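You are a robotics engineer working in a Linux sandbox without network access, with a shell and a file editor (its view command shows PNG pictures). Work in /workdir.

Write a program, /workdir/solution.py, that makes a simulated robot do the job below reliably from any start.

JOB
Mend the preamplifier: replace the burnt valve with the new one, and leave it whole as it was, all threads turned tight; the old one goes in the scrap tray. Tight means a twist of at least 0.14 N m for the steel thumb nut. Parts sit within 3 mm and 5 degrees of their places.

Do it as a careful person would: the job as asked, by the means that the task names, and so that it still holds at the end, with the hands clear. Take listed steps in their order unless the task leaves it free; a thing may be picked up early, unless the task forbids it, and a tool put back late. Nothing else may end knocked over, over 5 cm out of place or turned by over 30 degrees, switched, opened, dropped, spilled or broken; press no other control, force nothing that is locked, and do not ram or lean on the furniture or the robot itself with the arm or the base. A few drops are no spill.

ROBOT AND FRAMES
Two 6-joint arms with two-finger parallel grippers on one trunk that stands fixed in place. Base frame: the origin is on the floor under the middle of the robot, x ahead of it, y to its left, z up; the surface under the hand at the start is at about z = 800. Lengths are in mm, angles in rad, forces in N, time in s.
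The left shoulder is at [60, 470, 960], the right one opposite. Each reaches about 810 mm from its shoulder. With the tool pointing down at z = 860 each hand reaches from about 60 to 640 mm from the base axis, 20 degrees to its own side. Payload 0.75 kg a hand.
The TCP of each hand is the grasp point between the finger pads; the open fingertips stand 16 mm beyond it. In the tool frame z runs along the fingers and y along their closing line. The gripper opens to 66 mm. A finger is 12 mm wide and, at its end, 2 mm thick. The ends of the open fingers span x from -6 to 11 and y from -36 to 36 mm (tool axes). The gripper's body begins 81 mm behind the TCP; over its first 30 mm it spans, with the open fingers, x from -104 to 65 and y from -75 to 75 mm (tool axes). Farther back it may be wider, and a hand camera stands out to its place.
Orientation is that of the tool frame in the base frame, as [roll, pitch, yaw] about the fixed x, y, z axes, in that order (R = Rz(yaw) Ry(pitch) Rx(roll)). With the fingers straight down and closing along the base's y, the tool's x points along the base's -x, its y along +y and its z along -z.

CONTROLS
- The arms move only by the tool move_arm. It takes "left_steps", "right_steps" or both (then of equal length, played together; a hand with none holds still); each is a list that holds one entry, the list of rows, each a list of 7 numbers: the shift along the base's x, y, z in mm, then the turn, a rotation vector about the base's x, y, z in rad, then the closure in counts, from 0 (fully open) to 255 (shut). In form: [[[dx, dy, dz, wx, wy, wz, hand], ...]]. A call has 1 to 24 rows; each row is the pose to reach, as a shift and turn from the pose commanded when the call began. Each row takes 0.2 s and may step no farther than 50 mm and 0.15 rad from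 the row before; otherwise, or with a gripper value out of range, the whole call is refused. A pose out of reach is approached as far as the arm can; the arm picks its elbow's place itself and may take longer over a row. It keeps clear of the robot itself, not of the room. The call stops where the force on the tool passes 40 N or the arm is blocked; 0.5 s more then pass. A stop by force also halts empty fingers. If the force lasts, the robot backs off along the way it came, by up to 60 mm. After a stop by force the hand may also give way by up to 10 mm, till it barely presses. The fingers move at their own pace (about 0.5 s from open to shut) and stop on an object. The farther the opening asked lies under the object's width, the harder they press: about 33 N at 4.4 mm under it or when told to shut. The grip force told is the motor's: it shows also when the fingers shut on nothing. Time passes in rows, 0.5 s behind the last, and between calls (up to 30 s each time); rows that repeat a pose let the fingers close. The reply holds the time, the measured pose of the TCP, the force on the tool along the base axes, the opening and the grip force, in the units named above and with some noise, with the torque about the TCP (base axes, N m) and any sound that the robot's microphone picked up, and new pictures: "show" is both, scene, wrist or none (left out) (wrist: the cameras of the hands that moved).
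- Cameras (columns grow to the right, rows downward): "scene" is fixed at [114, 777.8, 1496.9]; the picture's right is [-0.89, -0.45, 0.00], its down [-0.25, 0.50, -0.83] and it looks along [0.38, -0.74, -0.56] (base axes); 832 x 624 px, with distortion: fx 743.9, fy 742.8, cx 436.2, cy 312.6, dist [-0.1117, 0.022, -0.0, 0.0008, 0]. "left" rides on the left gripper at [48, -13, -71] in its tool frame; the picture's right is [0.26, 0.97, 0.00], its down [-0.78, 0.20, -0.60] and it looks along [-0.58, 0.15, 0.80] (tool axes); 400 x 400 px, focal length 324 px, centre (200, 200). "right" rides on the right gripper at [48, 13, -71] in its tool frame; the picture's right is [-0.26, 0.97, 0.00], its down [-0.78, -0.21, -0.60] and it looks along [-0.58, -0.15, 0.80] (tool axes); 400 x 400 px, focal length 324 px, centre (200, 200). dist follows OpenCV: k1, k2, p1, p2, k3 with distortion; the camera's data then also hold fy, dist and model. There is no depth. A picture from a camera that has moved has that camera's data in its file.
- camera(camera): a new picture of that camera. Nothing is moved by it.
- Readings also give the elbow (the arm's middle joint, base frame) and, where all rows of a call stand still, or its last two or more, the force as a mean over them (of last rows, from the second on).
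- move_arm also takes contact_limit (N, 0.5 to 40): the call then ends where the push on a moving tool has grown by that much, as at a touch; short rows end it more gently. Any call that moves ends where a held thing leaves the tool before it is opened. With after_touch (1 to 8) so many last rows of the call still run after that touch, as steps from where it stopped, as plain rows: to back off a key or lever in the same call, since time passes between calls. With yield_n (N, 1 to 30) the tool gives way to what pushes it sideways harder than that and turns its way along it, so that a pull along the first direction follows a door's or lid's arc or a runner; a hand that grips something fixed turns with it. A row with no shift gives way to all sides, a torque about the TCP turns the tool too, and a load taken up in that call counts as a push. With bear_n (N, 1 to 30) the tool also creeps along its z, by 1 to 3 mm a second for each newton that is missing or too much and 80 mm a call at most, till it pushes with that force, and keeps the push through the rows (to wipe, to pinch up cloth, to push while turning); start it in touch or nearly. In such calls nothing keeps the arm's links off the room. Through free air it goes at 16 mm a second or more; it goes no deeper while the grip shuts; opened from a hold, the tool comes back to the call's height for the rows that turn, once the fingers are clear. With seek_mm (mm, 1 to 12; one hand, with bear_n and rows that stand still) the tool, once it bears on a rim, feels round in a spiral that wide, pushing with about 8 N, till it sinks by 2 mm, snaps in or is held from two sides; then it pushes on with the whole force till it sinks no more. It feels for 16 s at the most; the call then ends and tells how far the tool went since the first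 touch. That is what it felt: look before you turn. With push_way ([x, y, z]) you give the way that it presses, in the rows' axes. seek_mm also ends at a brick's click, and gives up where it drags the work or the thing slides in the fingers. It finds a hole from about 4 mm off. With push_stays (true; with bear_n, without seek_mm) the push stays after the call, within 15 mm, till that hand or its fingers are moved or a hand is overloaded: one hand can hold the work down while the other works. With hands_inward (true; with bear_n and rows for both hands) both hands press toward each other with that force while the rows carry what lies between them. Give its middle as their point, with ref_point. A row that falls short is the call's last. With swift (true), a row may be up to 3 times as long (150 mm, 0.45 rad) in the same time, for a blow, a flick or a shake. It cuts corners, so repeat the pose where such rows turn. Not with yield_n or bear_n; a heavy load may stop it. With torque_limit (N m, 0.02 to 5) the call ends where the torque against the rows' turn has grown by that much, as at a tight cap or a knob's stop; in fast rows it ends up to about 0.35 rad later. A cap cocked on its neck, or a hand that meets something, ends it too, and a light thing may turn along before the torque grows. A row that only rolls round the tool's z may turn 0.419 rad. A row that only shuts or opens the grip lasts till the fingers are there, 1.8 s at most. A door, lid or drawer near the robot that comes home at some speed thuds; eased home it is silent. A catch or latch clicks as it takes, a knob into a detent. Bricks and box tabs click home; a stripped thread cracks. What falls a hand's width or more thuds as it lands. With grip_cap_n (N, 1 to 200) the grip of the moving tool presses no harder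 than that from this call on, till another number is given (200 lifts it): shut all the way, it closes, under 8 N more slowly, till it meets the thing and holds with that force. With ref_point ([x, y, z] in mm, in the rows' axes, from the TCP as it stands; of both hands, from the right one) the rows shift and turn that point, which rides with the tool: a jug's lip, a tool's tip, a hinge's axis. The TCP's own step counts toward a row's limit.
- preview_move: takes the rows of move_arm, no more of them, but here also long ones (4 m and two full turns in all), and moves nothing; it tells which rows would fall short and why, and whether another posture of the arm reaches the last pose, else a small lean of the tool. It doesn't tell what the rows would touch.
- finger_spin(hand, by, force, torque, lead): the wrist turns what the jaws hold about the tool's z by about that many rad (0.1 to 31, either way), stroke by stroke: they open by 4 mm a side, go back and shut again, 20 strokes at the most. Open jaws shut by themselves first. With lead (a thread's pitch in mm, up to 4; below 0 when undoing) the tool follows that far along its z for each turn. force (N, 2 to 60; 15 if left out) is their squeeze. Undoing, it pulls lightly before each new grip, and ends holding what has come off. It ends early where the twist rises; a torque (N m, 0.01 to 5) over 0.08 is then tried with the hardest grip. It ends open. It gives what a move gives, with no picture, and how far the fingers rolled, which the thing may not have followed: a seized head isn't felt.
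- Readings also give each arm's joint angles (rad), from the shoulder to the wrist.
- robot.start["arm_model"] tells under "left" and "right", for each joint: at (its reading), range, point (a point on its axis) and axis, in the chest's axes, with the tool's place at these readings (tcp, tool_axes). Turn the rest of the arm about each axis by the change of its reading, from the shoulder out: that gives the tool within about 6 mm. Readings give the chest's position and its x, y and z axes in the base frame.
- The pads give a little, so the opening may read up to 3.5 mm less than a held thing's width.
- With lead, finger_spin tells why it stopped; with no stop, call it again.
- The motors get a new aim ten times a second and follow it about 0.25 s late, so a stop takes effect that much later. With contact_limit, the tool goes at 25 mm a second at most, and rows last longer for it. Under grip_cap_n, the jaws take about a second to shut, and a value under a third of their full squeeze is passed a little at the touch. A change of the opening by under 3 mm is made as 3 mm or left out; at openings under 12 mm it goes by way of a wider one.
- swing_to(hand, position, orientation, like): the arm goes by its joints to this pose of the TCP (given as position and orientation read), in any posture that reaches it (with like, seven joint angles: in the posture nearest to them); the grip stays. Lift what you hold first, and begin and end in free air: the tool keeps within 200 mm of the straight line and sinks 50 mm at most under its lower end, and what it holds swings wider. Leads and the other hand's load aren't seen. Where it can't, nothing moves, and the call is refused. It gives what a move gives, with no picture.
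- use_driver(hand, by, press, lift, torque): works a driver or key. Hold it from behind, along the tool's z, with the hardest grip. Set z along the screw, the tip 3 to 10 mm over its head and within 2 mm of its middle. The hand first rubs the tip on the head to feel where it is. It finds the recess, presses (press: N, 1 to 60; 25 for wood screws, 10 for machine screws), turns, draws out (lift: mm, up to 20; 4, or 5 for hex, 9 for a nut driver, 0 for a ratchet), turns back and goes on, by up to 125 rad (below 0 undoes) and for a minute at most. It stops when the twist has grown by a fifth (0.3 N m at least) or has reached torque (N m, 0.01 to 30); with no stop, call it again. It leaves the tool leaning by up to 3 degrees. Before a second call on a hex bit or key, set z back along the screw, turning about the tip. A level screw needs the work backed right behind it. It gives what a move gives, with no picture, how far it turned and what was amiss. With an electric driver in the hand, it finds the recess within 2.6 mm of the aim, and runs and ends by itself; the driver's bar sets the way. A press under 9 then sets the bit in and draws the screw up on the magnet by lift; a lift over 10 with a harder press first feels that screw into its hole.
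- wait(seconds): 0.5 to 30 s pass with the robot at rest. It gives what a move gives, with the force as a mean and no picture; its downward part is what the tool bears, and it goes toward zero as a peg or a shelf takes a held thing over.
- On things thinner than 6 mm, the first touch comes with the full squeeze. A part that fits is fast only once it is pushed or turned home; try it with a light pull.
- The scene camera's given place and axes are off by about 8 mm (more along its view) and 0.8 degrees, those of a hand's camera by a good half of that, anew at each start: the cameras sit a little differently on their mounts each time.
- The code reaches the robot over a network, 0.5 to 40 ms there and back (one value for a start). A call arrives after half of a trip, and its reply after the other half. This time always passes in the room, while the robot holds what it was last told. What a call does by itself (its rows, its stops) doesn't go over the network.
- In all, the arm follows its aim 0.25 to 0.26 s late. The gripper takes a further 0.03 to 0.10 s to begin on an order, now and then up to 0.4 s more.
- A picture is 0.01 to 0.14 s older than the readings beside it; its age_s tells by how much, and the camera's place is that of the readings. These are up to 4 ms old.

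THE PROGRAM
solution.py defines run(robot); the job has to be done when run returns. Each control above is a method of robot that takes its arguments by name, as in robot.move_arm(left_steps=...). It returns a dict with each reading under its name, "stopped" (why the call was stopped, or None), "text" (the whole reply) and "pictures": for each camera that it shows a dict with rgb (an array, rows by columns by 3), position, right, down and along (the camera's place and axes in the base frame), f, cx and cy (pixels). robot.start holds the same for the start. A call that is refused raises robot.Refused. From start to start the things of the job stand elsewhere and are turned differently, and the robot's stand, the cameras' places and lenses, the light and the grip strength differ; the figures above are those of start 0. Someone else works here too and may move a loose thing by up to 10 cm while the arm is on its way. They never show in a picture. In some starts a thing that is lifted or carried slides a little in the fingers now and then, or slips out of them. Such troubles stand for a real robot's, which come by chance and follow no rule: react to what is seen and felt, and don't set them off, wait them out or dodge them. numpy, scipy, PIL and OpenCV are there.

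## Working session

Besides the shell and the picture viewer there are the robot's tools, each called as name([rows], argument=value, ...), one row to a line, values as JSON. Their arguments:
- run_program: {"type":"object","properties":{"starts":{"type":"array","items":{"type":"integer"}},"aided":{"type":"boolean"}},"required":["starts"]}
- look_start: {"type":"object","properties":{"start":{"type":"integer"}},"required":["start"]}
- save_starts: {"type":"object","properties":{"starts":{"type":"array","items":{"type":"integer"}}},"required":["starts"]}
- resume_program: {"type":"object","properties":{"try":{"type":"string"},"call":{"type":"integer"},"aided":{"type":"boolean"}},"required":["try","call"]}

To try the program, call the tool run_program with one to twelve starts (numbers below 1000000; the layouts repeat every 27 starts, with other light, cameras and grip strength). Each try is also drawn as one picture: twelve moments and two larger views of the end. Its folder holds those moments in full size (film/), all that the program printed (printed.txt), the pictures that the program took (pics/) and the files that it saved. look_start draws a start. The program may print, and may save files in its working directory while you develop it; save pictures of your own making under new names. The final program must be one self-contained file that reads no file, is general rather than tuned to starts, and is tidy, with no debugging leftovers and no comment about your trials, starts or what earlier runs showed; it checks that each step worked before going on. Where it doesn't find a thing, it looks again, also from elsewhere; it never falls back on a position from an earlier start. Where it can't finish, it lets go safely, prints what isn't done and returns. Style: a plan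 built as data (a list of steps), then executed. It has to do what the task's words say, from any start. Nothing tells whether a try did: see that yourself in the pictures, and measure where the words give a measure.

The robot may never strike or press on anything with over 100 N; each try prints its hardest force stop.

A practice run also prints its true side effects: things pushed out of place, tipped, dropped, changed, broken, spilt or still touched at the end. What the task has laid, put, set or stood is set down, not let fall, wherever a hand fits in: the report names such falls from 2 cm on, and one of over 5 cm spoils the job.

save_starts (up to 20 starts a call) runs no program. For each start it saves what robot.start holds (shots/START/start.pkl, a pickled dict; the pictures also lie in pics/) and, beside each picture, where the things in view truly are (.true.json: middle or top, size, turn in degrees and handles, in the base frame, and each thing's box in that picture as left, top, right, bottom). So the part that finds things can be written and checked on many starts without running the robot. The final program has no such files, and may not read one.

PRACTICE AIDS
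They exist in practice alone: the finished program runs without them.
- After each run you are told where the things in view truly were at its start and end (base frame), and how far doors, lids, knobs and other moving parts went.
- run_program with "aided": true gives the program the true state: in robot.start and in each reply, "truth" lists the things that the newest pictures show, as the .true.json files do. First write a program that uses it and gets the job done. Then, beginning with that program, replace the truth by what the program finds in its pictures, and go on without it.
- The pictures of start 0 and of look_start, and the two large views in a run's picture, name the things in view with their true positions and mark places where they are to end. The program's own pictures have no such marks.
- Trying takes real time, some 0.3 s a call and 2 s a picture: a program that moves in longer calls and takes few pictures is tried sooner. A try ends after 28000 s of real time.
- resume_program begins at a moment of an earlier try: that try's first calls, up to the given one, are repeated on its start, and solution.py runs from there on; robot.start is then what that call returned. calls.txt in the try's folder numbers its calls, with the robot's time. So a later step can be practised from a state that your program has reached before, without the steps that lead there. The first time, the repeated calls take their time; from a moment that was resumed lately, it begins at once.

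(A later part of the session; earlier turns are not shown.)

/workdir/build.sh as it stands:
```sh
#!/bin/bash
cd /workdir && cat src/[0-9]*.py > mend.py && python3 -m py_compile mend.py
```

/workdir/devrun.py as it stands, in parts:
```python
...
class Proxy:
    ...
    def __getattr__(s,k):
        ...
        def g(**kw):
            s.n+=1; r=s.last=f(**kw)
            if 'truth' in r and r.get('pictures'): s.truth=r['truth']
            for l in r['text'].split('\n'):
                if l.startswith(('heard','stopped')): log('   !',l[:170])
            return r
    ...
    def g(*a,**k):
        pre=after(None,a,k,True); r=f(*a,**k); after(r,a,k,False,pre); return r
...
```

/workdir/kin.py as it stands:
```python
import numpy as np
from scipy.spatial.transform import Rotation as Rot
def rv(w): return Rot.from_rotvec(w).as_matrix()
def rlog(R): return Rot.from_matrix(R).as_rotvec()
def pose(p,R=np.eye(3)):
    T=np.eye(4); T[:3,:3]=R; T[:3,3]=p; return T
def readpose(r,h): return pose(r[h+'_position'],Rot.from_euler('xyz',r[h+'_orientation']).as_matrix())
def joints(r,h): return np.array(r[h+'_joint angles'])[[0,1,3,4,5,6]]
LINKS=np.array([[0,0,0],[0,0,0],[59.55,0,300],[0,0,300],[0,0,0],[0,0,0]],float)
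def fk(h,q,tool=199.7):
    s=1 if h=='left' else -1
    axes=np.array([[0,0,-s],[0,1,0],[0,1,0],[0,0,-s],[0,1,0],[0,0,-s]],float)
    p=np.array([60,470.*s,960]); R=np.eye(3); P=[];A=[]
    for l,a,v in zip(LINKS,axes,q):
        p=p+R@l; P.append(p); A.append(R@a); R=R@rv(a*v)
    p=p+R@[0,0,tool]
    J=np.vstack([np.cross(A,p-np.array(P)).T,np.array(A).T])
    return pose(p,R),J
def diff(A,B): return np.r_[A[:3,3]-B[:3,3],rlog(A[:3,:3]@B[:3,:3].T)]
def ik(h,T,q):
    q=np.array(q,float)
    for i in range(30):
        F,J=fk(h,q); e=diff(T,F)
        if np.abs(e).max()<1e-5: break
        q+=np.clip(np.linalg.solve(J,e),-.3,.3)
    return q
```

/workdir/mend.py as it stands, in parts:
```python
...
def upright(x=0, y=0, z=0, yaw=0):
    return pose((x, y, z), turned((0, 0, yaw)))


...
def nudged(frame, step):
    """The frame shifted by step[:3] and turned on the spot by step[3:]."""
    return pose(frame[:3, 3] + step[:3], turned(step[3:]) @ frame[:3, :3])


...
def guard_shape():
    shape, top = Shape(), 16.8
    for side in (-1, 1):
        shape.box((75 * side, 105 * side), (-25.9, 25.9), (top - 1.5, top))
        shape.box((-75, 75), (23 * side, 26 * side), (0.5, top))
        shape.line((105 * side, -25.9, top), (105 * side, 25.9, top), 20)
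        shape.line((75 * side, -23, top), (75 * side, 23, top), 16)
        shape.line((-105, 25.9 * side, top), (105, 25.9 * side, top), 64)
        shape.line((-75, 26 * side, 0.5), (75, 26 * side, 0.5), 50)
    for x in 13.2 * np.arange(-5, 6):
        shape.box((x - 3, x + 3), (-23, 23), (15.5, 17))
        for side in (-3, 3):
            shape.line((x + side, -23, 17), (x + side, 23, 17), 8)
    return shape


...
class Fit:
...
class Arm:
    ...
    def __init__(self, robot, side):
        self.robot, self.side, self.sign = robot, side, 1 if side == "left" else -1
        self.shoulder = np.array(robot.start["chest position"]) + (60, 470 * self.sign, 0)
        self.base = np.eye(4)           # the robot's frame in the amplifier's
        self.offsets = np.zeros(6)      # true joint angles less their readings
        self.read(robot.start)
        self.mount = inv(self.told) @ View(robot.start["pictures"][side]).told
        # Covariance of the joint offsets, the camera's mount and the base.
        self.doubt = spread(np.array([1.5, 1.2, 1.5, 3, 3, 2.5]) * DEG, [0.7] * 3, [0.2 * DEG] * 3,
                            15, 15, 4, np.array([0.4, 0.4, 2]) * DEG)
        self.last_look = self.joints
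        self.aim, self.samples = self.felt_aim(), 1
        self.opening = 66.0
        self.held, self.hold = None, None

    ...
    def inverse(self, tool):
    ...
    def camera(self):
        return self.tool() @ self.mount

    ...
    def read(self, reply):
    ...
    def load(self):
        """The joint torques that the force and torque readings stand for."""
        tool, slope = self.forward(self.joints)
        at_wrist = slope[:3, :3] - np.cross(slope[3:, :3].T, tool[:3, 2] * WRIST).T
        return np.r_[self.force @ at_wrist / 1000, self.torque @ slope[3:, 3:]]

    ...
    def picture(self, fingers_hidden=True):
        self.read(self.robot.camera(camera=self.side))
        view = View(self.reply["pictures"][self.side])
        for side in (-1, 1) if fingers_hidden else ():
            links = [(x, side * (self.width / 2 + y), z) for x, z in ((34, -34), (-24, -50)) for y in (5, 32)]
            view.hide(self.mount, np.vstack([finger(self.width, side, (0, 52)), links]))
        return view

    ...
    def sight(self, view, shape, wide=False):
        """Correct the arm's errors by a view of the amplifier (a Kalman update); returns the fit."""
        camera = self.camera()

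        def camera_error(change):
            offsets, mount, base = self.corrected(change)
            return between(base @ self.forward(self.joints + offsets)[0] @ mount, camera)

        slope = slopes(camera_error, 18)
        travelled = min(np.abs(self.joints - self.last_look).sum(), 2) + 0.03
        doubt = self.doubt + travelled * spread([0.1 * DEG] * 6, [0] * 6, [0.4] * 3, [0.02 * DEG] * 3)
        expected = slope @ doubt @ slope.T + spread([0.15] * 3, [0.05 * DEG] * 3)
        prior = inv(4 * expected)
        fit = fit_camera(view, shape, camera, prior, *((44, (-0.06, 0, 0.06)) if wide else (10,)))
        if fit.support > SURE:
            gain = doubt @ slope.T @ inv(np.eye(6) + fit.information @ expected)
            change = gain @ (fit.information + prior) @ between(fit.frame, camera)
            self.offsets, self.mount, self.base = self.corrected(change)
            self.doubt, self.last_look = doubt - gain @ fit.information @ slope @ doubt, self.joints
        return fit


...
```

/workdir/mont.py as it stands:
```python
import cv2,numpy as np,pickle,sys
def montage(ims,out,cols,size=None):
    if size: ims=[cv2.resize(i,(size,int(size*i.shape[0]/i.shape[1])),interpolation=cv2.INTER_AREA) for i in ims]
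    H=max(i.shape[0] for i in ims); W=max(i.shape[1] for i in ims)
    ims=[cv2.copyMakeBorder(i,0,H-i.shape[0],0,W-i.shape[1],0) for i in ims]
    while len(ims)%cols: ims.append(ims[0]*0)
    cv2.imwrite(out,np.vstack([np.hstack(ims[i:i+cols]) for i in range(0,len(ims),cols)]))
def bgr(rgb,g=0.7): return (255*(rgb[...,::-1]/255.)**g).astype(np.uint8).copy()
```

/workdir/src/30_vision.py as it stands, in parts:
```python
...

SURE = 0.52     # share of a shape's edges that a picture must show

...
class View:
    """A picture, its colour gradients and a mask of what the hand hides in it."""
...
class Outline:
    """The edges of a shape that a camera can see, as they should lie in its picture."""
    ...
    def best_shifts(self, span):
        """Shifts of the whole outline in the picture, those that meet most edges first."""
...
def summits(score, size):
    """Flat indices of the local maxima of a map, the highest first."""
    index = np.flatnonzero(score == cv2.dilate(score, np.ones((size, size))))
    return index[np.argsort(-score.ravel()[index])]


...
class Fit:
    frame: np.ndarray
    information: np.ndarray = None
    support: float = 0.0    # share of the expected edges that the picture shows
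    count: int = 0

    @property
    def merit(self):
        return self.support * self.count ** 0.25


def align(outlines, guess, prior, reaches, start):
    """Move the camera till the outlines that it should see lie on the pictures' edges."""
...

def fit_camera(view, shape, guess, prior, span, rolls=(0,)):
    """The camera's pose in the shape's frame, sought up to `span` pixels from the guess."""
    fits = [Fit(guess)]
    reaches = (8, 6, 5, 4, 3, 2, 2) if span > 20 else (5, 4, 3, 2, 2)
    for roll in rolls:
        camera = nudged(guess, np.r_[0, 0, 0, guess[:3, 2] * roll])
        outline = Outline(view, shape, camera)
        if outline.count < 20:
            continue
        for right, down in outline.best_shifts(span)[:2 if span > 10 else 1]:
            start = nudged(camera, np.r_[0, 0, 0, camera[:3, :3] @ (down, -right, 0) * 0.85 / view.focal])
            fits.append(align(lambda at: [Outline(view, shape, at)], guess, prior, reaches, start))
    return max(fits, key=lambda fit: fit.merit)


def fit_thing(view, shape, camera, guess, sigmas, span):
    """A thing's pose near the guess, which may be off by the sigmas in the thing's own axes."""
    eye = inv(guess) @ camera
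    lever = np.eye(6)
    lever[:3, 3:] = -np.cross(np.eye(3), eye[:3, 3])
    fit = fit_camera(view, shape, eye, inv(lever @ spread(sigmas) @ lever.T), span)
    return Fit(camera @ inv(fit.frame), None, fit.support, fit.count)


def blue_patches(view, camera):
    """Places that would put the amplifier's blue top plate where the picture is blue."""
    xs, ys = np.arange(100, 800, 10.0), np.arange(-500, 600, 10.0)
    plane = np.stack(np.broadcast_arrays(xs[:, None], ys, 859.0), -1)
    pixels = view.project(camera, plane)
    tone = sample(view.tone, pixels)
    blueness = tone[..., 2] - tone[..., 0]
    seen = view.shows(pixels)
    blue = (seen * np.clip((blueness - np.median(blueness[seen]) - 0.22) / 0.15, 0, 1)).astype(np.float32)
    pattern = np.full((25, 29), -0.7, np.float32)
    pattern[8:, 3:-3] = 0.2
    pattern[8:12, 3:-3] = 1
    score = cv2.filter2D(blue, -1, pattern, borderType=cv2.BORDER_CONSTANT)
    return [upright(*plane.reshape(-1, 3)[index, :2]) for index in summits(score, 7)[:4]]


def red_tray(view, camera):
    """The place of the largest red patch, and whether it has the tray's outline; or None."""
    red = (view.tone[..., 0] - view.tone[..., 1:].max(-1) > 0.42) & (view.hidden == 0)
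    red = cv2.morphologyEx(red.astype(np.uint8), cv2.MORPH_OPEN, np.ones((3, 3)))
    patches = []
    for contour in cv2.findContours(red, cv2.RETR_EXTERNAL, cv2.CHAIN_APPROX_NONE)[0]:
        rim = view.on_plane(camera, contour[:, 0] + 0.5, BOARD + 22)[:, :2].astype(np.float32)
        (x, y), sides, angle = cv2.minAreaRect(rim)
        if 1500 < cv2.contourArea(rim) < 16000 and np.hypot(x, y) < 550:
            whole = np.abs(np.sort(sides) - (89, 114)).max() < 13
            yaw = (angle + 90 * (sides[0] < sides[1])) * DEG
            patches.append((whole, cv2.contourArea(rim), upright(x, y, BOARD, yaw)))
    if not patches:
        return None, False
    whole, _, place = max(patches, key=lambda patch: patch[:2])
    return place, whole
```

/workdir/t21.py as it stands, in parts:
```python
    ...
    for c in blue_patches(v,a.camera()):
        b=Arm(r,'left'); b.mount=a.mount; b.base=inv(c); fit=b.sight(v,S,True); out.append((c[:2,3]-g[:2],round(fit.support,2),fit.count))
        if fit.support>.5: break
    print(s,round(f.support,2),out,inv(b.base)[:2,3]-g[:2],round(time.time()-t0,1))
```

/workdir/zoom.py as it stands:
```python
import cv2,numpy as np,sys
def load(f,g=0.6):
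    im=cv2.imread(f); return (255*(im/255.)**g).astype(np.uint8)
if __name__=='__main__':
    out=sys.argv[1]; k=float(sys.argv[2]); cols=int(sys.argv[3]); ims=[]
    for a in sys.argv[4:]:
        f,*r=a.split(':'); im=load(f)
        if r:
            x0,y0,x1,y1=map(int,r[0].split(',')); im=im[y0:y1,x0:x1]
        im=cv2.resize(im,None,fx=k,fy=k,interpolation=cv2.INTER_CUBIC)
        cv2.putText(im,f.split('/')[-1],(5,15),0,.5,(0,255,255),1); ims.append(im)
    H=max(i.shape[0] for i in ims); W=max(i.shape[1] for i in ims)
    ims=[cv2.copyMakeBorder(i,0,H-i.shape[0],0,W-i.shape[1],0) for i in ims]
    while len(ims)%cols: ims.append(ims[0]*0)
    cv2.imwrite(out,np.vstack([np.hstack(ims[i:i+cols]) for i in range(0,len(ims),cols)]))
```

```bash
cd /workdir && python3 - <<'E'
def sub(p,a,b):
    s=open(p).read(); assert s.count(a)==1,(p,a,s.count(a)); open(p,'w').write(s.replace(a,b))
open('ed.py','w').write('''def sub(p,a,b):
    import glob
    p=glob.glob(f'/workdir/src/{p}*.py')[0] if p.isdigit() else p
    s=open(p).read(); assert s.count(a)==1,(p,a,s.count(a)); open(p,'w').write(s.replace(a,b))
def block(p,start,end,new):
    """Replace from the line holding `start` up to (not including) `end`."""
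    import glob
    p=glob.glob(f'/workdir/src/{p}*.py')[0]; s=open(p).read(); assert s.count(start)==1,(start,s.count(start))
    i=s.index(start); j=s.index(end,i+len(start)) if end else len(s); open(p,'w').write(s[:i]+new+s[j:])
''')
from ed import *
block('30','    blue = (seen * np.clip','def red_tray','''    blue = seen * np.clip((blueness - np.median(blueness[seen]) - 0.22) / 0.15, 0, 1)
    footprint, front_strip = np.full((25, 29), -0.7), np.zeros((25, 29))
    footprint[8:, 3:-3], front_strip[8:12, 3:-3] = 0.2, 1
    score = sum(cv2.filter2D(layer, -1, pattern, borderType=cv2.BORDER_CONSTANT)
                for layer, pattern in ((blue, footprint), (1.5 * blue - 0.5 * seen, front_strip)))
    return [upright(*plane.reshape(-1, 3)[index, :2]) for index in summits(score, 7)[:3]]


''')
sub('20',"(x + side, 23, 17), 8)","(x + side, 23, 17), 5)")
sub('40','''        self.read(self.robot.camera(camera=self.side))
        view = View(self.reply["pictures"][self.side])
''','''        view = View(self.robot.camera(camera=self.side)["pictures"][self.side])
        self.joints = self.inverse(view.told @ inv(self.told_mount))
''')
sub('40','''        self.mount = inv(self.told) @ View''','''        self.mount = self.told_mount = inv(self.told) @ View''')
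sub('30','[:2 if span > 10 else 1]','[:1 + span // 20]')
sub('devrun.py',"s.n+=1; r=s.last=f(**kw)","s.n+=1; r=f(**kw); s.last={**s.last,**{k:v for k,v in r.items() if k!='pictures' or v}}")
sub('t21.py',"        if fit.support>.5: break\n","        if len(out)==1: b0=b\n")
sub('t21.py',"out.append((c[:2,3]-g[:2],round(fit.support,2),fit.count))","out.append((*(c[:2,3]-g[:2]).astype(int).tolist(),round(float(fit.support),2),fit.count))")
sub('t21.py',"inv(b.base)","inv(b0.base)")
E
./build.sh && python3 t21.py
```

```text
0 0.45 [(10, -5, 0.82, 446), (250, -75, 0.42, 516), (240, -135, 0.31, 478)] [ 1.9 -4.9] 2.6
1 0.65 [(20, 15, 0.81, 552), (250, -45, 0.34, 581), (-130, 15, 0.16, 503)] [3.1 6.5] 2.8
2 0.58 [(0, -15, 0.84, 720), (-10, -135, 0.35, 520), (-170, -125, 0.17, 338)] [ 5.1 -4.4] 2.4
3 0.7 [(-30, -25, 0.53, 506), (190, -95, 0.31, 450), (-160, -25, 0.25, 485)] [ -8.5 -19.8] 2.4
4 0.64 [(0, 5, 0.81, 521), (-120, 25, 0.27, 410), (-130, 65, 0.1, 386)] [4.5 5.5] 2.3
5 0.83 [(0, 5, 0.85, 570), (230, -85, 0.48, 509), (-120, 15, 0.28, 397)] [4.2 1.3] 2.7
6 0.92 [(10, 15, 0.86, 593), (-110, 45, 0.28, 344), (-100, 25, 0.29, 349)] [6.5 1.3] 2.4
7 0.9 [(20, 5, 0.87, 644), (20, -125, 0.34, 377), (240, 85, 0.25, 975)] [ 2.3 -0.5] 3.0
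8 0.77 [(0, -25, 0.82, 556), (-70, -25, 0.39, 380), (230, -95, 0.31, 340)] [-3.8 -5.6] 2.3
9 0.38 [(-10, -25, 0.83, 592), (-130, -25, 0.25, 446), (-130, -15, 0.25, 444)] [-2.2 -4.6] 2.5
10 0.86 [(0, -5, 0.83, 610), (-110, -5, 0.31, 380), (-120, -5, 0.29, 345)] [ 2.6 -0.9] 2.2
11 0.8 [(20, -5, 0.76, 585), (240, -95, 0.31, 553), (240, 15, 0.23, 915)] [ 4.4 -2.2] 3.3
12 0.88 [(10, -5, 0.87, 542), (240, -65, 0.37, 578), (-110, -5, 0.23, 450)] [ 1.7 -3.5] 2.9
13 0.9 [(0, 5, 0.78, 414), (230, -65, 0.41, 354), (-110, 5, 0.34, 390)] [3.7 2.6] 2.1
14 0.6 [(10, -5, 0.81, 503), (230, -55, 0.3, 540), (-130, -5, 0.19, 527)] [ 1.5 -6.1] 2.6
15 0.91 [(-10, 5, 0.83, 645), (-140, 5, 0.18, 552), (200, -45, 0.28, 678)] [-1.1  3.3] 2.7
16 0.68 [(0, -5, 0.84, 665), (-140, -5, 0.19, 661), (200, -65, 0.36, 606)] [-0.   2.2] 2.9
17 0.92 [(0, 5, 0.74, 700), (70, -555, 0.0, 0), (-110, -245, 0.14, 111)] [-0.5  4.6] 1.3
18 0.67 [(10, -25, 0.85, 522), (-130, -25, 0.22, 401), (260, -75, 0.39, 645)] [-10.7  -7.2] 2.6
19 0.92 [(-10, -25, 0.87, 647), (-130, -25, 0.28, 340), (-130, -15, 0.3, 424)] [-6.5 -4.3] 2.3
20 0.89 [(-20, -15, 0.85, 682), (-140, -15, 0.28, 479), (320, 525, 0.33, 185)] [-5.4 -3.7] 2.1
21 0.65 [(0, -15, 0.67, 546), (220, -105, 0.27, 466), (-160, -15, 0.11, 525)] [-9.7 -0.8] 2.4
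22 0.66 [(10, 15, 0.86, 735), (10, 5, 0.85, 735), (-130, 5, 0.17, 646)] [3.  7.1] 3.0
23 0.88 [(10, -5, 0.81, 486), (240, -65, 0.45, 544), (-120, -5, 0.23, 445)] [-1.7 -2.3] 2.5
24 0.98 [(10, 35, 0.75, 983), (10, 105, 0.32, 1037), (230, 105, 0.25, 989)] [ 7.2 13.1] 3.7
25 0.71 [(10, -25, 0.88, 563), (250, -105, 0.46, 597), (250, -5, 0.25, 912)] [-1.1 -9.5] 3.4
26 0.87 [(10, -15, 0.83, 521), (240, -85, 0.36, 601), (-150, -15, 0.15, 499)] [-0.9 -4.6] 2.7
```

```bash
cd /workdir && python3 - <<'E'
from ed import *
block('30','def fit_camera','def fit_thing','''def fit_camera(view, shape, guess, prior, span):
    """The camera's pose in the shape's frame, sought up to `span` pixels from the guess."""
    reaches = (8, 6, 5, 4, 3, 2, 2) if span > 20 else (5, 4, 3, 2, 2)

    def fits_around(camera):
        outline = Outline(view, shape, camera)
        for right, down in outline.best_shifts(span)[:1 + span // 20] if outline.count >= 20 else ():
            start = nudged(camera, np.r_[0, 0, 0, camera[:3, :3] @ (down, -right, 0) * 0.85 / view.focal])
            yield align(lambda at: [Outline(view, shape, at)], guess, prior, reaches, start)

    fits = [Fit(guess), *fits_around(guess)]
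    if span > 30:
        for roll in (-0.06, 0.06):
            fits += fits_around(nudged(guess, np.r_[0, 0, 0, guess[:3, 2] * roll]))
        fits += fits_around(max(fits, key=Fit.merit).frame)
    return max(fits, key=Fit.merit)


''')
sub('30',"    @property\n    def merit","    def merit")
sub('40',"*((44, (-0.06, 0, 0.06)) if wide else (10,)))","50 if wide else 10)")
sub('30',"SURE = 0.52 ","SURE = 0.55 ")
E
./build.sh && python3 t21.py 3 21 23
```

```text
3 0.7 [(-30, -25, 0.53, 506), (190, -95, 0.31, 450), (-160, -25, 0.25, 485)] [-30. -25.] 3.7
21 0.65 [(0, -15, 0.67, 546), (220, -105, 0.32, 481), (-160, -15, 0.2, 495)] [-9.7 -0.8] 3.9
23 0.88 [(10, -5, 0.81, 486), (240, -65, 0.46, 544), (-120, -5, 0.23, 445)] [-1.7 -2.3] 3.7
```

run_program(starts=[19], aided=true)

```text
start 19: the program ran to its end; ended at 500 s after 304 calls; force stops 0; side effects: new valve is still touched; picture: runs/021_start19/film.png
truly, at the start (base frame, mm): valve guard middle [390.0, 165.0, 933.0], turned -90.0 degrees; tall valve middle [390.0, 215.0, 898.0], turned -90.0 degrees; tall valve middle [390.0, 115.0, 898.0], turned -90.0 degrees; new valve middle [310.0, -45.0, 846.0], turned 90.0 degrees; screening can middle [390.0, 165.0, 891.0], turned -90.0 degrees; steel thumb nut middle [390.0, 255.0, 949.0], turned -90.0 degrees; steel thumb nut middle [390.0, 75.0, 949.0], turned -90.0 degrees; burnt valve middle [390.0, 165.0, 889.0], turned -90.0 degrees; scrap tray top [440.0, -55.0, 819.0], turned 90.0 degrees; preamplifier chassis middle [414.0, 165.0, 884.0], turned -90.0 degrees; repair board middle [380.0, 195.0, 813.0], turned -90.0 degrees; scrap tray middle [440.0, -55.0, 828.0], turned 90.0 degrees; preamplifier leaflet middle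 [630.0, 330.0, 933.0], turned -90.0 degrees
truly, at the end (base frame, mm): valve guard middle [411.0, 415.0, 823.0], turned -90.0 degrees; tall valve middle [388.0, 215.0, 898.0], turned -90.0 degrees; tall valve middle [388.0, 115.0, 898.0], turned -90.0 degrees; new valve middle [388.0, 165.0, 894.0], turned 90.0 degrees; screening can middle [287.0, 475.0, 845.0], turned -32.0 degrees; steel thumb nut middle [294.0, 353.0, 822.0], turned 37.0 degrees; steel thumb nut middle [292.0, 415.0, 822.0], turned -129.0 degrees; burnt valve middle [441.0, -59.0, 829.0], turned 153.0 degrees; preamplifier chassis middle [413.0, 165.0, 884.0], turned -90.0 degrees; repair board middle [380.0, 195.0, 813.0], turned -90.0 degrees; scrap tray middle [440.0, -55.0, 828.0], turned 90.0 degrees; preamplifier leaflet middle [630.0, 330.0, 933.0], turned -90.0 degrees; map sheet middle [350.0, -530.0, 800.0], its own corners [[455.0, -381.0, 800.0], [245.0, -381.0, 800.0], [245.0, -678.0, 800.0], [455.0, -678.0, 800.0]], 100% lying open; box tag middle [600.0, -410.0, 800.0], turned -86.0 degrees; box tag middle [600.0, -485.0, 800.0], turned -95.0 degrees; magnifying glass middle [585.0, -615.0, 809.0], turned 177.0 degrees
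mishap 304 the new valve catches on its way in
):
           ~~~~~~~~~~~^^^^^^^^^^^^
  File "/workdir/mend.py", line 1262, in attempt
    getattr(self, action)(self.things[name])
    ~~~~~~~~~~~~~~~~~~~~~^^^^^^^^^^^^^^^^^^^
  File "/workdir/mend.py", line 1248, in put_on
    self.plug_in(arm, part)
    ~~~~~~~~~~~~^^^^^^^^^^^
  File "/workdir/devrun.py", line 36, in g
    pre=after(None,a,k,True); r=f(*a,**k); after(r,a,k,False,pre); return r
                                ~^^^^^^^^
  File "/workdir/mend.py", line 1150, in plug_in
    raise Mishap(f"the {thing.name} catches on its way in")
mend.Mishap: the new valve catches on its way in

calls 304 time 499.6 real 661
```

```bash
cd /workdir && cut -c1-190 runs/021_start19/trace.txt | grep -v "roll 3.142" ; grep "roll 3.142" runs/021_start19/trace.txt | sed -n '1,14p' | cut -c1-130
```

```text
   0     0 STEP 0 find_work amplifier
   6     4   mount [ 3.6  1.  -4.2 -0.1 -0.1 -0.3]
  12     7   mount [2.4 1.2 4.  0.2 0.  0.1]
  14    12   sight left 0.86 648 [ -3.8 -21.7   1.2   3.1  -1.8  -1.7] at [ -88.1   32.9 1109.8]
  16    17   sight left 0.76 702 [-1.  -0.3 -0.5  0.1 -0.1 -0. ] at [ -30.5  -24.4 1067.7]
  19    25   sight left 0.72 608 [-0.4 -1.4 -0.4 -0.  -0.1 -0.1] at [  -5.7   18.5 1010. ]
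  22    33   sight left 0.84 511 [-0.5  0.6  0.2  0.1 -0.1 -0.1] at [  8.6 -20.9 998.5]
  27    50   sight right 0.79 851 [-4.2 -2.4  1.7 -0.6  0.2  0.9] at [ -91.7 -122.9 1089.4]
  29    56   sight right 0.74 943 [-0.1 -1.  -0.2 -0.  -0.1 -0.1] at [ -34.8 -123.1 1029.4]
  31    62   sight right 0.7 173 [ 0.5 -0.2 -0.1 -0.1 -0.1 -0. ] at [ -52.5 -239.5 1058.4]
  31    62   tray True (array([  46.4, -220.9,  815. ]), 90) [([440.0, -55.0, 828.0], 90.0, 0)]
  31    62 STEP 1 take_off left nut
  35    73   sight left 0.78 419 [-0.8 -0.2 -0.5  0.1  0.   0.1] at [   1.9   88.3 1012. ]
  37    74   sight left 0.76 276 [-0.1  0.  -0.2  0.   0.  -0. ] at [  2.2  88.7 977.7]
  37    74   trim [-0.1  0.2 -1.4 -0.1  0.  -0.1] -> [-0.1  0.2 -1.4 -0.1  0.  -0.1] 0
  41    79   trim [ 0.5  0.8 -1.2  0.3  0.   0.2] -> [-0.1  0.3 -0.6  0.2  0.2  0.3] 3
  42    80   take left nut left pinch [ -0.1  90.4 951.3] yaw -33 tilt 0 [-0.1 -0.1 -1.1] 34.0  [([390.0, 255.0, 949.0], -90.0, 0), ([390.0, 75.0, 949.0], -90.0, 0)]
  69   134   pull 9 [ -1.3  89.6 955. ] [ 5.7 -3.1 -8.5] 19.5
  70   136   pull 0 [ -1.1  89.7 954.9] [ 4.6 -2.6  2.8] 19.5
  74   143   pull 9 [ -1.1  89.6 955.5] [ -6.5   3.2 -15.5] 19.5
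  75   144   pull 0 [ -0.8  89.6 955.4] [ 3.7 -3.2  2.4] 19.5
  79   151   pull 9 [ -1.4  89.5 955.8] [ -4.6   2.5 -17.1] 19.5
  80   152   pull 0 [ -1.1  89.6 955.6] [ 5.6 -3.3  5.6] 19.5
  84   159   pull 9 [ -0.8  90.1 955.8] [ -4.3   1.9 -16.2] 19.5
  85   160   pull 0 [ -0.6  90.1 955.5] [ 7.4 -5.5  5.1] 19.5
  89   167   pull 9 [ -0.9  90.2 957.8] [ 1.9 -0.4 -6.1] 19.5
  90   168   pull 0 [ -0.6  90.  958. ] [ 3.3 -2.2  3.5] 19.5
  94   175   pull 9 [ -0.6  90.  959.3] [ 1.1 -1.6 -5.4] 19.5
  95   176   pull 0 [ -0.5  90.  959.3] [-2.   0.7  1.3] 19.5
  99   183   pull 9 [ -0.9  89.8 961.2] [ 2.6 -2.2 -4.4] 19.5
  99   183   unscrew left nut left pinch [ -0.9  89.8 961.2] yaw 56 tilt 1 [ 2.6 -2.2 -4.4] 19.5  
 100   184   lift left nut left pinch [ -1.3  89.9 971.8] yaw 56 tilt 0 [ 0.8 -1.3 -6.6] 19.5  
 103   190   thing 0.47 46 [-0.1  0.  -0.1 -0.  -0.  -0. ]
 105   192   trim [ 0.9 -0.7  0.1 -0.2 -0.  -0. ] -> [-0.2 -0.1 -0.5 -0.2  0.1 -0.1] 1
 109   197   release left nut left pinch [-95.1 187.8 849.1] yaw 15 tilt 1 [-0.2  0.8 -7.9] 34.3  
 110   197   thing 0.74 84 [ 3.3 -2.1 -0.1 -0.   0.  -0. ]
 110   197   set_down left nut left pinch [-95.2 187.4 849.2] yaw 15 tilt 1 [-0.2  0.8 -7.9] 34.3  [([293.0, 353.0, 822.0], 37.0, 0), ([390.0, 75.0, 949.0], -90.0, 0)]
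 110   197 STEP 2 take_off right nut
 113   203   sight left 0.75 286 [ 0.8 -0.4  1.7 -0.2 -0.1  0.1] at [   1.3  -91.1 1013.5]
 115   204   sight left 0.79 231 [ 0.7 -0.   0.  -0.  -0.   0.1] at [  0.  -90.3 974. ]
 117   207   trim [-1.7  1.8 -5.   0.5  0.2 -0.1] -> [-0.  -0.6 -0.9 -0.  -0.   0.1] 2
 121   211   trim [-0.6  0.4 -0.2 -0.  -0.1 -0.1] -> [ 0.1  0.1 -0.9  0.1  0.1 -0. ] 3
 122   212   take right nut left pinch [  0.  -89.1 950.2] yaw -50 tilt 0 [ 7.7 -9.2  1.2] 34.0  [([293.0, 353.0, 822.0], 37.0, 0), ([390.0, 75.0, 949.0], -90.0, 0)]
 149   266   pull 9 [ -3.2 -92.1 954.9] [  4.7  -9.2 -11. ] 20.5
 150   267   pull 0 [ -3.1 -92.1 954.7] [ 3.1 -5.5  0.3] 20.5
 154   275   pull 9 [ -3.3 -92.  957.6] [ -5.1   4.  -16.3] 20.5
 155   276   pull 0 [ -3.3 -92.  957.4] [-4.8  4.3 -5.3] 20.5
 159   283   pull 9 [ -4.9 -92.5 957.6] [-0.3 -1.9 -9. ] 20.5
 160   284   pull 0 [ -4.5 -92.6 957.5] [ 5.3 -7.2  3.5] 20.5
 164   291   pull 9 [ -3.4 -92.5 963.2] [  9.9 -10.8  -0.9] 19.5
 164   291   unscrew right nut left pinch [ -3.4 -92.5 963.2] yaw 39 tilt 1 [  9.9 -10.8  -0.9] 19.5  
 165   292   lift right nut left pinch [ -1.2 -90.8 977.3] yaw 39 tilt 1 [-3.8  3.9 -5.9] 19.5  
 168   300   thing 0.13 44 [ 0.7 -0.   1.3  0.   0.3 -0. ]
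 169   301   trim [ 0.8 -0.5  0.4 -0.1 -0.2 -0.4] -> [ 0.8 -0.5  0.4 -0.1 -0.2 -0.4] 0
 173   305   release right nut left pinch [-95.6 249.4 847.2] yaw -15 tilt 0 [-0.3 -0.3 -7.6] 34.3  
 174   305   thing 0.8 84 [ 2.3  0.2  0.3  0.   0.  -0. ]
 174   305   set_down right nut left pinch [-96.1 249.7 847.3] yaw -15 tilt 0 [-0.3 -0.3 -7.6] 34.3  [([293.0, 353.0, 822.0], 37.0, 0), ([292.0, 415.0, 822.0], -129.0, 0)]
 174   305 STEP 3 take_off guard
 177   312   sight left 0.76 422 [ 1.1  0.3 -0.7  0.  -0.   0. ] at [ -0.7  -0.5 998. ]
 179   313   sight left 0.79 409 [ 0.1 -0.   0.1  0.   0.  -0. ] at [ -0.4  -1.2 963.5]
 181   316   trim [-0.4  1.5 -1.6  0.2  0.1 -0.1] -> [-0.5 -0.1 -0.2  0.2  0.  -0.1] 2
 186   321   trim [-0.5  0.2 -2.2  0.2  0.1 -0.2] -> [ 0.2  0.4  0.1  0.2 -0.1 -0.2] 4
 188   324   shut guard left pinch [ -0.2   0.4 937.1] yaw -90 tilt 0 [ 1.5 -2.1  1.6] 51.2  
 188   324   take guard left pinch [ -0.2   0.4 937.1] yaw -90 tilt 0 [ 1.5 -2.1  1.6] 51.2  [([388.0, 165.0, 933.0], -90.0, 0)]
 189   325   lift guard left pinch [ -1.3   1.8 957.4] yaw -90 tilt 1 [ 0.6 -1.3 -7.7] 51.2  
 192   332   thing 0.64 199 [ 0.9 -0.   0.7 -0.  -0.1 -0.2]
 194   334   trim [-1.2 -0.3 -0.5  0.2  0.1 -0.5] -> [ 0.3  0.2 -1.5 -0.  -0.2  0.2] 1
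 198   338   release guard left pinch [ 24.4 250.7 849.6] yaw -89 tilt 1 [ 0.3  0.5 -7.4] 66.0  
 199   338   thing 0.68 211 [ 0.   1.6 -0.3  0.  -0.   0.4]
 199   338   set_down guard left pinch [ 24.2 252.4 849.4] yaw -89 tilt 1 [ 0.3  0.5 -7.4] 66.0  [([411.0, 415.0, 823.0], -90.0, 0)]
 199   338 STEP 4 take_off can
 201   344   sight left 0.8 283 [ 0.5  0.5  0.1 -0.   0.  -0.1] at [  2.2   0.6 976.2]
 203   345   sight left 0.76 209 [ 0.  -0.2 -0.  -0.  -0.  -0. ] at [ -0.4  -1.  942.5]
 205   347   trim [-1.7  1.3 -1.5 -0.   0.   0. ] -> [-0.7  0.1 -2.8  0.1  0.   0. ] 2
 208   351   trim [-0.6 -0.4  0.   0.   0.   0. ] -> [ 0.2  0.2 -0.3 -0.1  0.2  0.1] 2
 210   352   shut can left pinch [ -0.3   0.1 906.8] yaw -60 tilt 0 [-5.7  4.3 -0.4] 27.1  
 210   352   take can left pinch [ -0.3   0.1 906.8] yaw -60 tilt 0 [-5.7  4.3 -0.4] 27.1  [([388.0, 165.0, 891.0], -90.0, 0)]
 211   353    ! heard: pop
 211   353   pull 8 [ -0.   -0.7 909.4] [-1.3  0.1 -5.9] 27.1
 211   353   unplug can left pinch [ -0.   -0.7 909.4] yaw -60 tilt 0 [-1.3  0.1 -5.9] 27.1  
 212   355   lift can left pinch [ -0.5   0.  970.1] yaw -60 tilt 0 [ 0.3 -0.9 -6.7] 27.1  
 215   363   thing 0.7 78 [0.5 0.1 1.2 0.  0.5 0. ]
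 216   364   trim [-0.4 -0.   0.2 -0.1  0.1  0.3] -> [-0.4 -0.   0.2 -0.1  0.1  0.3] 0
 220   368   release can left pinch [-97.3 311.8 892.9] yaw 0 tilt 1 [ 1.1 -0.5 -7.7] 43.9  
 221   368   thing 0.83 111 [-1.5  0.2 -0.1  0.   0.   0. ]
 221   368   set_down can left pinch [-97.7 311.4 892.8] yaw 0 tilt 1 [ 1.1 -0.5 -7.7] 43.9  [([287.0, 475.0, 845.0], -32.0, 0)]
 221   368 STEP 5 scrap burnt valve
 224   376   sight left 0.66 276 [-0.2  0.2  0.1 -0.  -0.   0.1] at [  0.3  -1.  971.2]
 226   377   sight left 0.64 196 [-0.1 -0.1 -0.1  0.   0.   0. ] at [  1.9  -1.3 936.4]
 227   378   trim [ 0.5  1.1 -1.7  0.3  0.1  0. ] -> [ 0.1 -0.  -1.8  0.3  0.3  0.1] 1
 232   384   trim [-1.  -0.6 -1.8  0.2  0.3 -0. ] -> [-0.3 -0.  -0.2  0.2  0.  -0.2] 4
 234   386   shut burnt valve left pinch [ -0.5  -0.4 895.8] yaw -60 tilt 0 [1.2 0.1 0.9] 19.1  
 234   386   take burnt valve left pinch [ -0.5  -0.4 895.8] yaw -60 tilt 0 [1.2 0.1 0.9] 19.1  [([388.0, 165.0, 889.0], -90.0, 0)]
 235   387   pull 8 [ -0.6  -0.4 896. ] [ -3.4   2.4 -12. ] 19.1
 236   388   pull 10 [ -0.5  -0.5 896.2] [ -2.5   1.  -14.1] 19.1
 237   388   pull 12 [ -0.3  -0.7 897.1] [ -2.7   2.2 -14.4] 19.1
 238   389   pull 14 [ -0.3  -0.7 897.6] [ -2.5   2.7 -15.6] 19.1
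 239   390   pull 16 [ -0.1  -0.6 898.3] [ -2.1   2.4 -14.8] 19.1
 240   391    ! heard: pop
 240   391   pull 18 [  4.1  -4.5 913.4] [ 1.  -1.7 -4.4] 19.1
 240   391   unplug burnt valve left pinch [  4.1  -4.5 913.4] yaw -60 tilt 2 [ 1.  -1.7 -4.4] 19.1  
 241   392   lift burnt valve left pinch [  4.4  -5.1 920.8] yaw -60 tilt 2 [ 1.2 -0.4 -6.5] 19.1  
 243   398   thing 0.48 40 [ 0.1  0.   0.3  0.  -0.1 -0. ]
 244   399   trim [-0.5  0.3 -1.   0.3  0.2 -0.2] -> [-0.5  0.3 -1.   0.3  0.2 -0.2] 0
 248   403   release burnt valve left pinch [ -98.2 -112.5  885.1] yaw -60 tilt 0 [ 0.8 -3.1 -6.8] 34.0  
 249   403   thing 0.76 79 [ 0.9  1.   0.1 -0.   0.   0. ]
 249   403   set_down burnt valve left pinch [ -98.5 -111.4  885.2] yaw -60 tilt 0 [ 0.8 -3.1 -6.8] 34.0  [([289.0, 55.0, 841.0], -90.0, 0)]
 254   421   sight right 0.66 346 [ 1.8 -0.7  0.4 -0.   0.   0.2] at [ -93.4 -107.3  927.3]
 254   421   thing 0.55 80 [ 2.3 -0.5  0.1  0.   0.  -0. ]
 256   422   thing 0.62 80 [-0.8 -0.4  0.6 -0.  -0.   0. ]
 258   424   trim [ 2.9 -0.3 -4.7 -0.4  0.  -0.1] -> [-1.   1.4 -0.2 -0.2  0.1  0. ] 2
 264   431   trim [-1.5 -0.4 -2.2 -0.3  0.1  0. ] -> [-0.2 -0.9 -3.8 -0.9  0.4  0.1] 5
 266   433   shut burnt valve right pinch [ -97.9 -110.6  848.1] yaw 90 tilt 1 [-3.5 -6.4  0.5] 19.1  
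 266   433   take burnt valve right pinch [ -97.9 -110.6  848.1] yaw 90 tilt 1 [-3.5 -6.4  0.5] 19.1  [([289.0, 55.0, 841.0], -90.0, 0)]
 267   434   lift burnt valve right pinch [ -97.7 -111.   862.6] yaw 90 tilt 1 [ 1.3  3.1 -5.5] 19.1  
 270   441   tray True (array([  49.7, -220.9,  815. ]), 90) [([440.0, -55.0, 828.0], 90.0, 0)]
 275   452   release burnt valve right pinch [  51.4 -219.   884.2] yaw 61 tilt 41 [ 1.3  2.  -7.6] 34.3  
 277   457   sight right 0.72 120 [ 1.  -0.1  0.1  0.  -0.1 -0.1] at [  -4.5 -232.2 1060.5]
 277   457   tray True (array([  50.9, -220.9,  815. ]), 90) [([440.0, -55.0, 828.0], 90.0, 0)]
 277   457 STEP 6 put_on new valve
 282   473   thing 0.56 79 [ 0.8  0.2  0.  -0.   0.  -0. ]
 284   474   thing 0.62 79 [ 0.3  0.8 -0.2 -0.   0.   0. ]
 286   477   trim [-1.5  1.3 -4.3  0.4  0.3 -0. ] -> [-0.2 -0.2  0.1 -0.   0.   0.1] 2
 292   484   trim [-0.3  1.  -3.7  0.4  0.3 -0.1] -> [ 0.9 -1.   0.1 -0.   0.   0.1] 5
 294   486   shut new valve left pinch [ -77.8 -210.3  854.8] yaw -60 tilt 0 [ 0.8 -0.6  1.2] 19.1  
 294   486   take new valve left pinch [ -77.8 -210.3  854.8] yaw -60 tilt 0 [ 0.8 -0.6  1.2] 19.1  [([310.0, -45.0, 846.0], 90.0, 0)]
 295   487   lift new valve left pinch [ -78.3 -210.6  869.4] yaw -60 tilt 0 [-0.3  1.1 -5.1] 19.1  
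 298   494   sight left 0.77 99 [ 0.2 -0.  -0.1 -0.  -0.  -0. ] at [  2.1  -2.2 928.8]
 298   494   thing 0.39 42 [ 0.4 -0.   0.8 -0.   0.2 -0. ]
 300   495   sight left 0.74 87 [ 0.1  0.  -0.1  0.   0.  -0. ] at [  1.3  -2.2 914. ]
 300   495   thing 0.57 40 [ 0.4  0.   0.9  0.  -0.1  0. ]
 303   498   trim [-0.6  1.1 -0.2  0.3  0.2 -0.2] -> [-0.3 -0.1 -0.1  0.3  0.2  0.2] 3
 304   500   lower_onto_seat new valve left pinch [  1.1  -1.5 901.9] yaw -60 tilt 0 [-1.5  1.6 16.4] 19.1 6.7 [([388.0, 165.0, 896.0], 90.0, 0)]
 304   500 MISHAP the new valve catches on its way in
 304   500 Traceback (most recent call last):
  File "/workdir/devrun.py", line 94, in run
    if not job.attempt(*M.PLAN[i]):
           ~~~~~~~~~~~^^^^^^^^^^^^
  File "/workdir/mend.py", line 1262, in attempt
    getattr(self, action)(self.things[name])
    ~~~~~~~~~~~~~~~~~~~~~^^^^^^^^^^^^^^^^^^^
  File "/workdir/mend.py", line 1248, in put_on
    self.plug_in(arm, part)
    ~~~~~~~~~~~~^^^^^^^^^^^
  File "/workdir/devrun.py", line 36, in g
    pre=after(None,a,k,True); r=f(*a,**k); after(r,a,k,False,pre); return r
                                ~^^^^^^^^
  File "/workdir/mend.py", line 1150, in plug_in
    raise Mishap(f"the {thing.name} catches on its way in")
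mend.Mishap: the new valve catches on its way in

  44    84   roll 3.142 [ -0.5  90.2 951.7] [ 2.7 -3.2  2.9] twist -0.04 19.5 q6 1.559
  47    90   roll 3.142 [ -1.1  89.3 951.8] [ 2.3 -1.7  1.2] twist 0.04 19.5 q6 1.573
  50    96   roll 3.142 [ -1.4  89.4 952.3] [0.4 0.5 0.2] twist -0.02 19.5 q6 1.569
  53   103   roll 3.142 [ -0.9  90.2 952.7] [-0.9  1.1 -0.2] twist -0.06 19.5 q6 1.571
  56   109   roll 3.142 [ -1.6  89.2 953.3] [ 1.7 -2.2  3.8] twist -0.09 19.5 q6 1.572
  59   115   roll 3.142 [ -0.9  89.8 953.7] [ 1.5 -1.6  3.4] twist -0.03 19.5 q6 1.573
  62   121   roll 3.142 [ -1.2  89.2 954. ] [ 1.5 -1.1  2.6] twist -0.04 19.5 q6 1.561
  65   127   roll 3.142 [ -1.1  89.4 954.4] [-3.5  1.6  0.1] twist 0.03 19.5 q6 1.58
  68   134   roll 3.142 [ -1.1  89.6 954.9] [0.  0.  0.2] twist 0.0 19.5 q6 1.573
  73   142   roll 3.142 [ -0.8  89.7 955.2] [-0.9 -0.7  0. ] twist -0.03 19.5 q6 1.561
  78   150   roll 3.142 [ -1.   89.6 955.5] [ 4.2 -3.2  1.8] twist 0.02 19.5 q6 1.566
  83   158   roll 3.142 [ -0.6  90.2 955.6] [ 4. -3.  1.] twist -0.05 19.5 q6 1.565
  88   166   roll 3.142 [ -0.8  89.9 955.6] [0.2 0.1 0.4] twist 0.01 19.5 q6 1.565
  93   174   roll 3.142 [ -0.7  90.6 957.4] [ 2.9 -0.3  2.1] twist 0.04 19.5 q6 1.566
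```

```bash
cd /workdir && grep -A22 "over" runs/018_start19/printed.txt | tail -26 | cut -c1-170; cd runs/021_start19/ov; python3 ../../../zoom.py ../../../v/a.png 0.9 4 0298_amp.jpg:200,0,600,480 0298_thing.jpg:200,0,600,480 0300_amp.jpg:200,0,600,480 0300_thing.jpg:200,0,600,480 0103_thing.jpg:200,150,600,630 0168_thing.jpg:200,150,600,630 0215_thing.jpg:200,150,600,630 0243_thing.jpg:200,150,600,630
```

```text
new 413 [ -80.8 -211.1  931.6] [-3.3  5.1  0. ] 39.9 [] [([310.0, -45.0, 846.0], 90.0, 0), ([415.0, 165.0, 884.0], -90.0, 0)]
new 417 [ -80.1 -208.5  874. ] [ 3.7 -8.2  3.2] 39.9 [] [([310.0, -45.0, 846.0], 90.0, 0), ([415.0, 165.0, 884.0], -90.0, 0)]
STATE new call 295
grip 426 [ -75.2 -211.2  864.1] [  8.8 -16.6   1.1] 19.1 [] [([311.0, -46.0, 847.0], 90.0, 3), ([415.0, 165.0, 884.0], -90.0, 0)]
lift 427 [ -75.5 -210.   870.8] [ 6.1 -9.2 -5.2] 19.1 [] [([311.0, -45.0, 854.0], 90.0, 2), ([415.0, 165.0, 884.0], -90.0, 0)]
lift 428 [ -76.5 -209.9  924.9] [-11.2  21.6  -3.7] 19.1 [] [([310.0, -45.0, 908.0], 90.0, 3), ([415.0, 165.0, 884.0], -90.0, 0)]
 look left 0.43 102 [0. 0. 0. 0. 0. 0.] at [   2.2    3.3 1020.6]
 look left 0.77 57 [ 0.   0.2 -0.4  0.   0.   0. ] at [ -0.1   4.  925.3]
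over 444 [ -0.7   4.4 924.7] [ 6.1 -5.3 -0.6] 19.1 [] [([389.0, 165.0, 907.0], 169.0, 1), ([415.0, 165.0, 884.0], -90.0, 0)]
STATE over call 319
down 444 [  0.1   3.6 918.9] [ 1.5 -1.4  3.7] 19.1 [] [([390.0, 164.0, 902.0], 169.0, 1), ([415.0, 165.0, 884.0], -90.0, 0)]
down 446 [ -0.2   3.6 915.9] [ 0.5 -1.7  4.4] 19.1 [] [([390.0, 164.0, 899.0], 169.0, 1), ([415.0, 165.0, 884.0], -90.0, 0)]
down 446 [  0.4   3.2 913. ] [ 1.3 -2.   5.1] 19.1 [] [([390.0, 164.0, 896.0], 169.0, 1), ([415.0, 165.0, 884.0], -90.0, 0)]
down 447 [  0.3   3.3 911.4] [-0.5  0.5 10. ] 19.1 [] [([390.0, 164.0, 894.0], 169.0, 1), ([415.0, 165.0, 884.0], -90.0, 0)]
down 448 [  0.4   3.5 909.4] [-5.2  4.1 11.4] 19.1 [] [([390.0, 164.0, 893.0], 169.0, 1), ([415.0, 165.0, 884.0], -90.0, 0)]
push 9 449 [  0.4   3.5 909.3] [ 0.5 -0.6 11.5] 19.1 [] [([390.0, 164.0, 893.0], 169.0, 1), ([415.0, 165.0, 884.0], -90.0, 0)]
push 12 450 [  0.3   3.5 909.1] [-0.7  0.8 14. ] 19.1 [] [([390.0, 164.0, 892.0], 169.0, 1), ([415.0, 165.0, 884.0], -90.0, 0)]
push 15 451 [  0.2   3.8 909.2] [ 5.4 -4.7 17.4] 19.1 [] [([390.0, 164.0, 892.0], 169.0, 1), ([415.0, 165.0, 884.0], -90.0, 0)]
push 18 452 [  0.3   3.6 905.5] [ 7.1 -6.8 18.6] 19.1 ['heard: snap'] [([390.0, 165.0, 889.0], 169.0, 1), ([415.0, 165.0, 884.0], -90.0, 0)]
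push 21 453 [  0.2   3.9 905.3] [ 5.7 -6.3 22. ] 19.1 [] [([390.0, 165.0, 889.0], 169.0, 0), ([415.0, 165.0, 884.0], -90.0, 0)]
push 24 454 [  0.4   4.  905.2] [ 7.1 -5.4 27.3] 19.1 [] [([390.0, 165.0, 888.0], 169.0, 0), ([415.0, 165.0, 884.0], -90.0, 0)]
push 27 455 [  0.3   4.  905.1] [ 6.4 -5.5 30.9] 19.1 [] [([390.0, 165.0, 888.0], 169.0, 0), ([415.0, 165.0, 884.0], -90.0, 0)]
relax 456 [  0.1   4.  905.5] [-0.9 -1.3 -1.2] 19.1 [] [([390.0, 165.0, 888.0], 169.0, 0), ([415.0, 165.0, 884.0], -90.0, 0)]
tug 457 [ -0.    3.9 905.7] [ -3.6   3.2 -12. ] 19.1 [] [([390.0, 165.0, 889.0], 169.0, 0), ([415.0, 165.0, 884.0], -90.0, 0)]
end 460 [ -0.5  -0.4 959.6] [ 2.  -1.5 -6.5] 36.0 [] [([390.0, 165.0, 889.0], 169.0, 0), ([415.0, 165.0, 884.0], -90.0, 0)]
STATE plugged call 351
```

View /workdir/v/a.png

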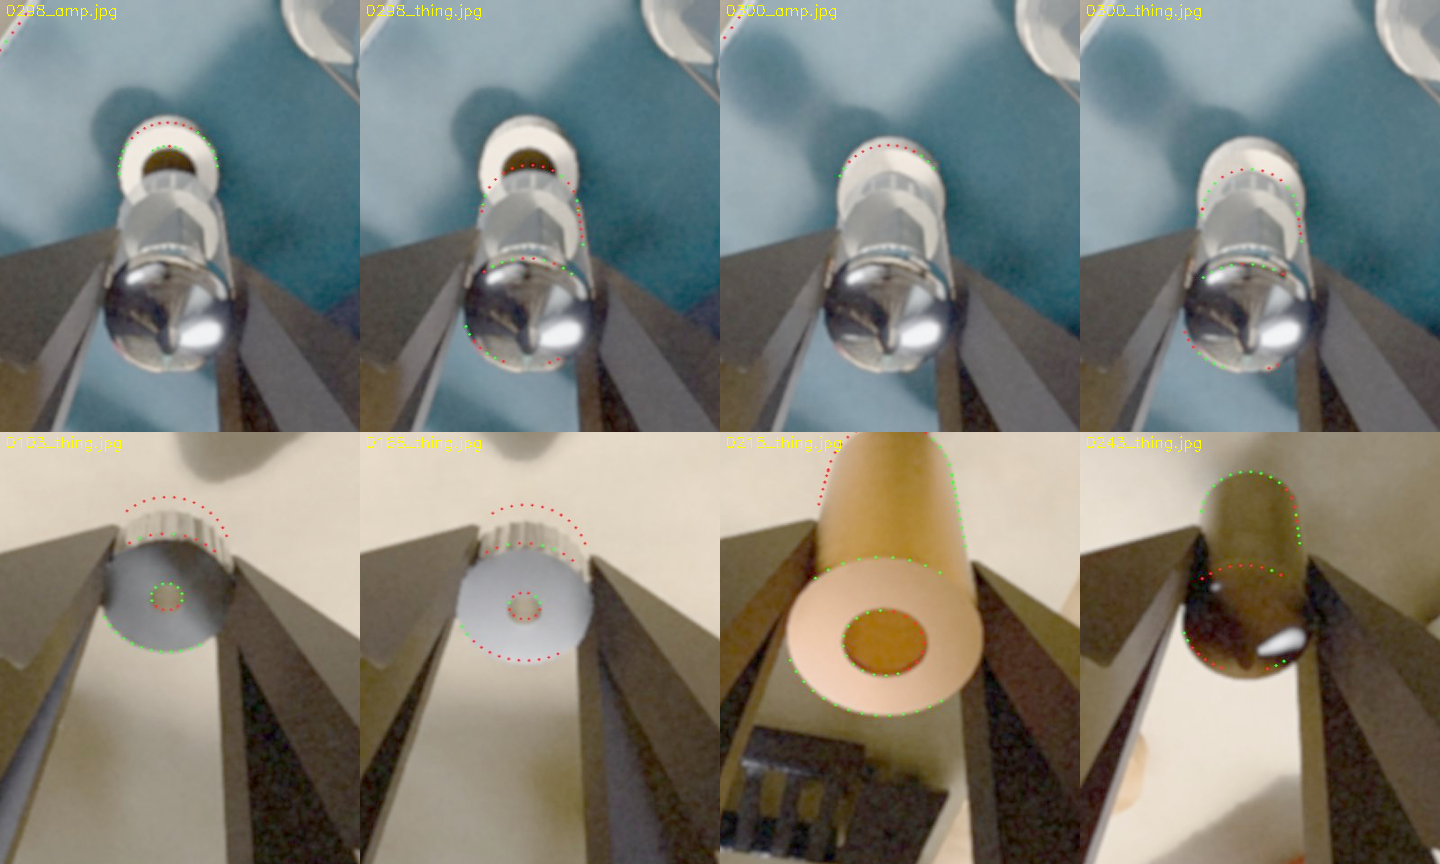

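```bash
cd /workdir && cat > t22.py <<'E'
import pickle,sys,cv2,numpy as np
from mont import *
ims=[]
for n,(x0,y0,x1,y1) in ((282,(165,50,235,150)),(284,(155,70,245,200)),(298,(150,70,250,200)),(254,(165,50,235,150)),(256,(155,70,245,200)),(243,(150,70,250,200))):
    d=pickle.load(open(f'runs/021_start19/ov/{n:04d}.pkl','rb')); rgb=list(d[9].values())[0]['rgb'][y0:y1,x0:x1]
    im=bgr(rgb,.6); ims.append(cv2.resize(im,None,fx=480/im.shape[0],fy=480/im.shape[0],interpolation=cv2.INTER_CUBIC))
montage(ims,'v/a.png',3)
E
python3 t22.py
```

```text
(no output)
```

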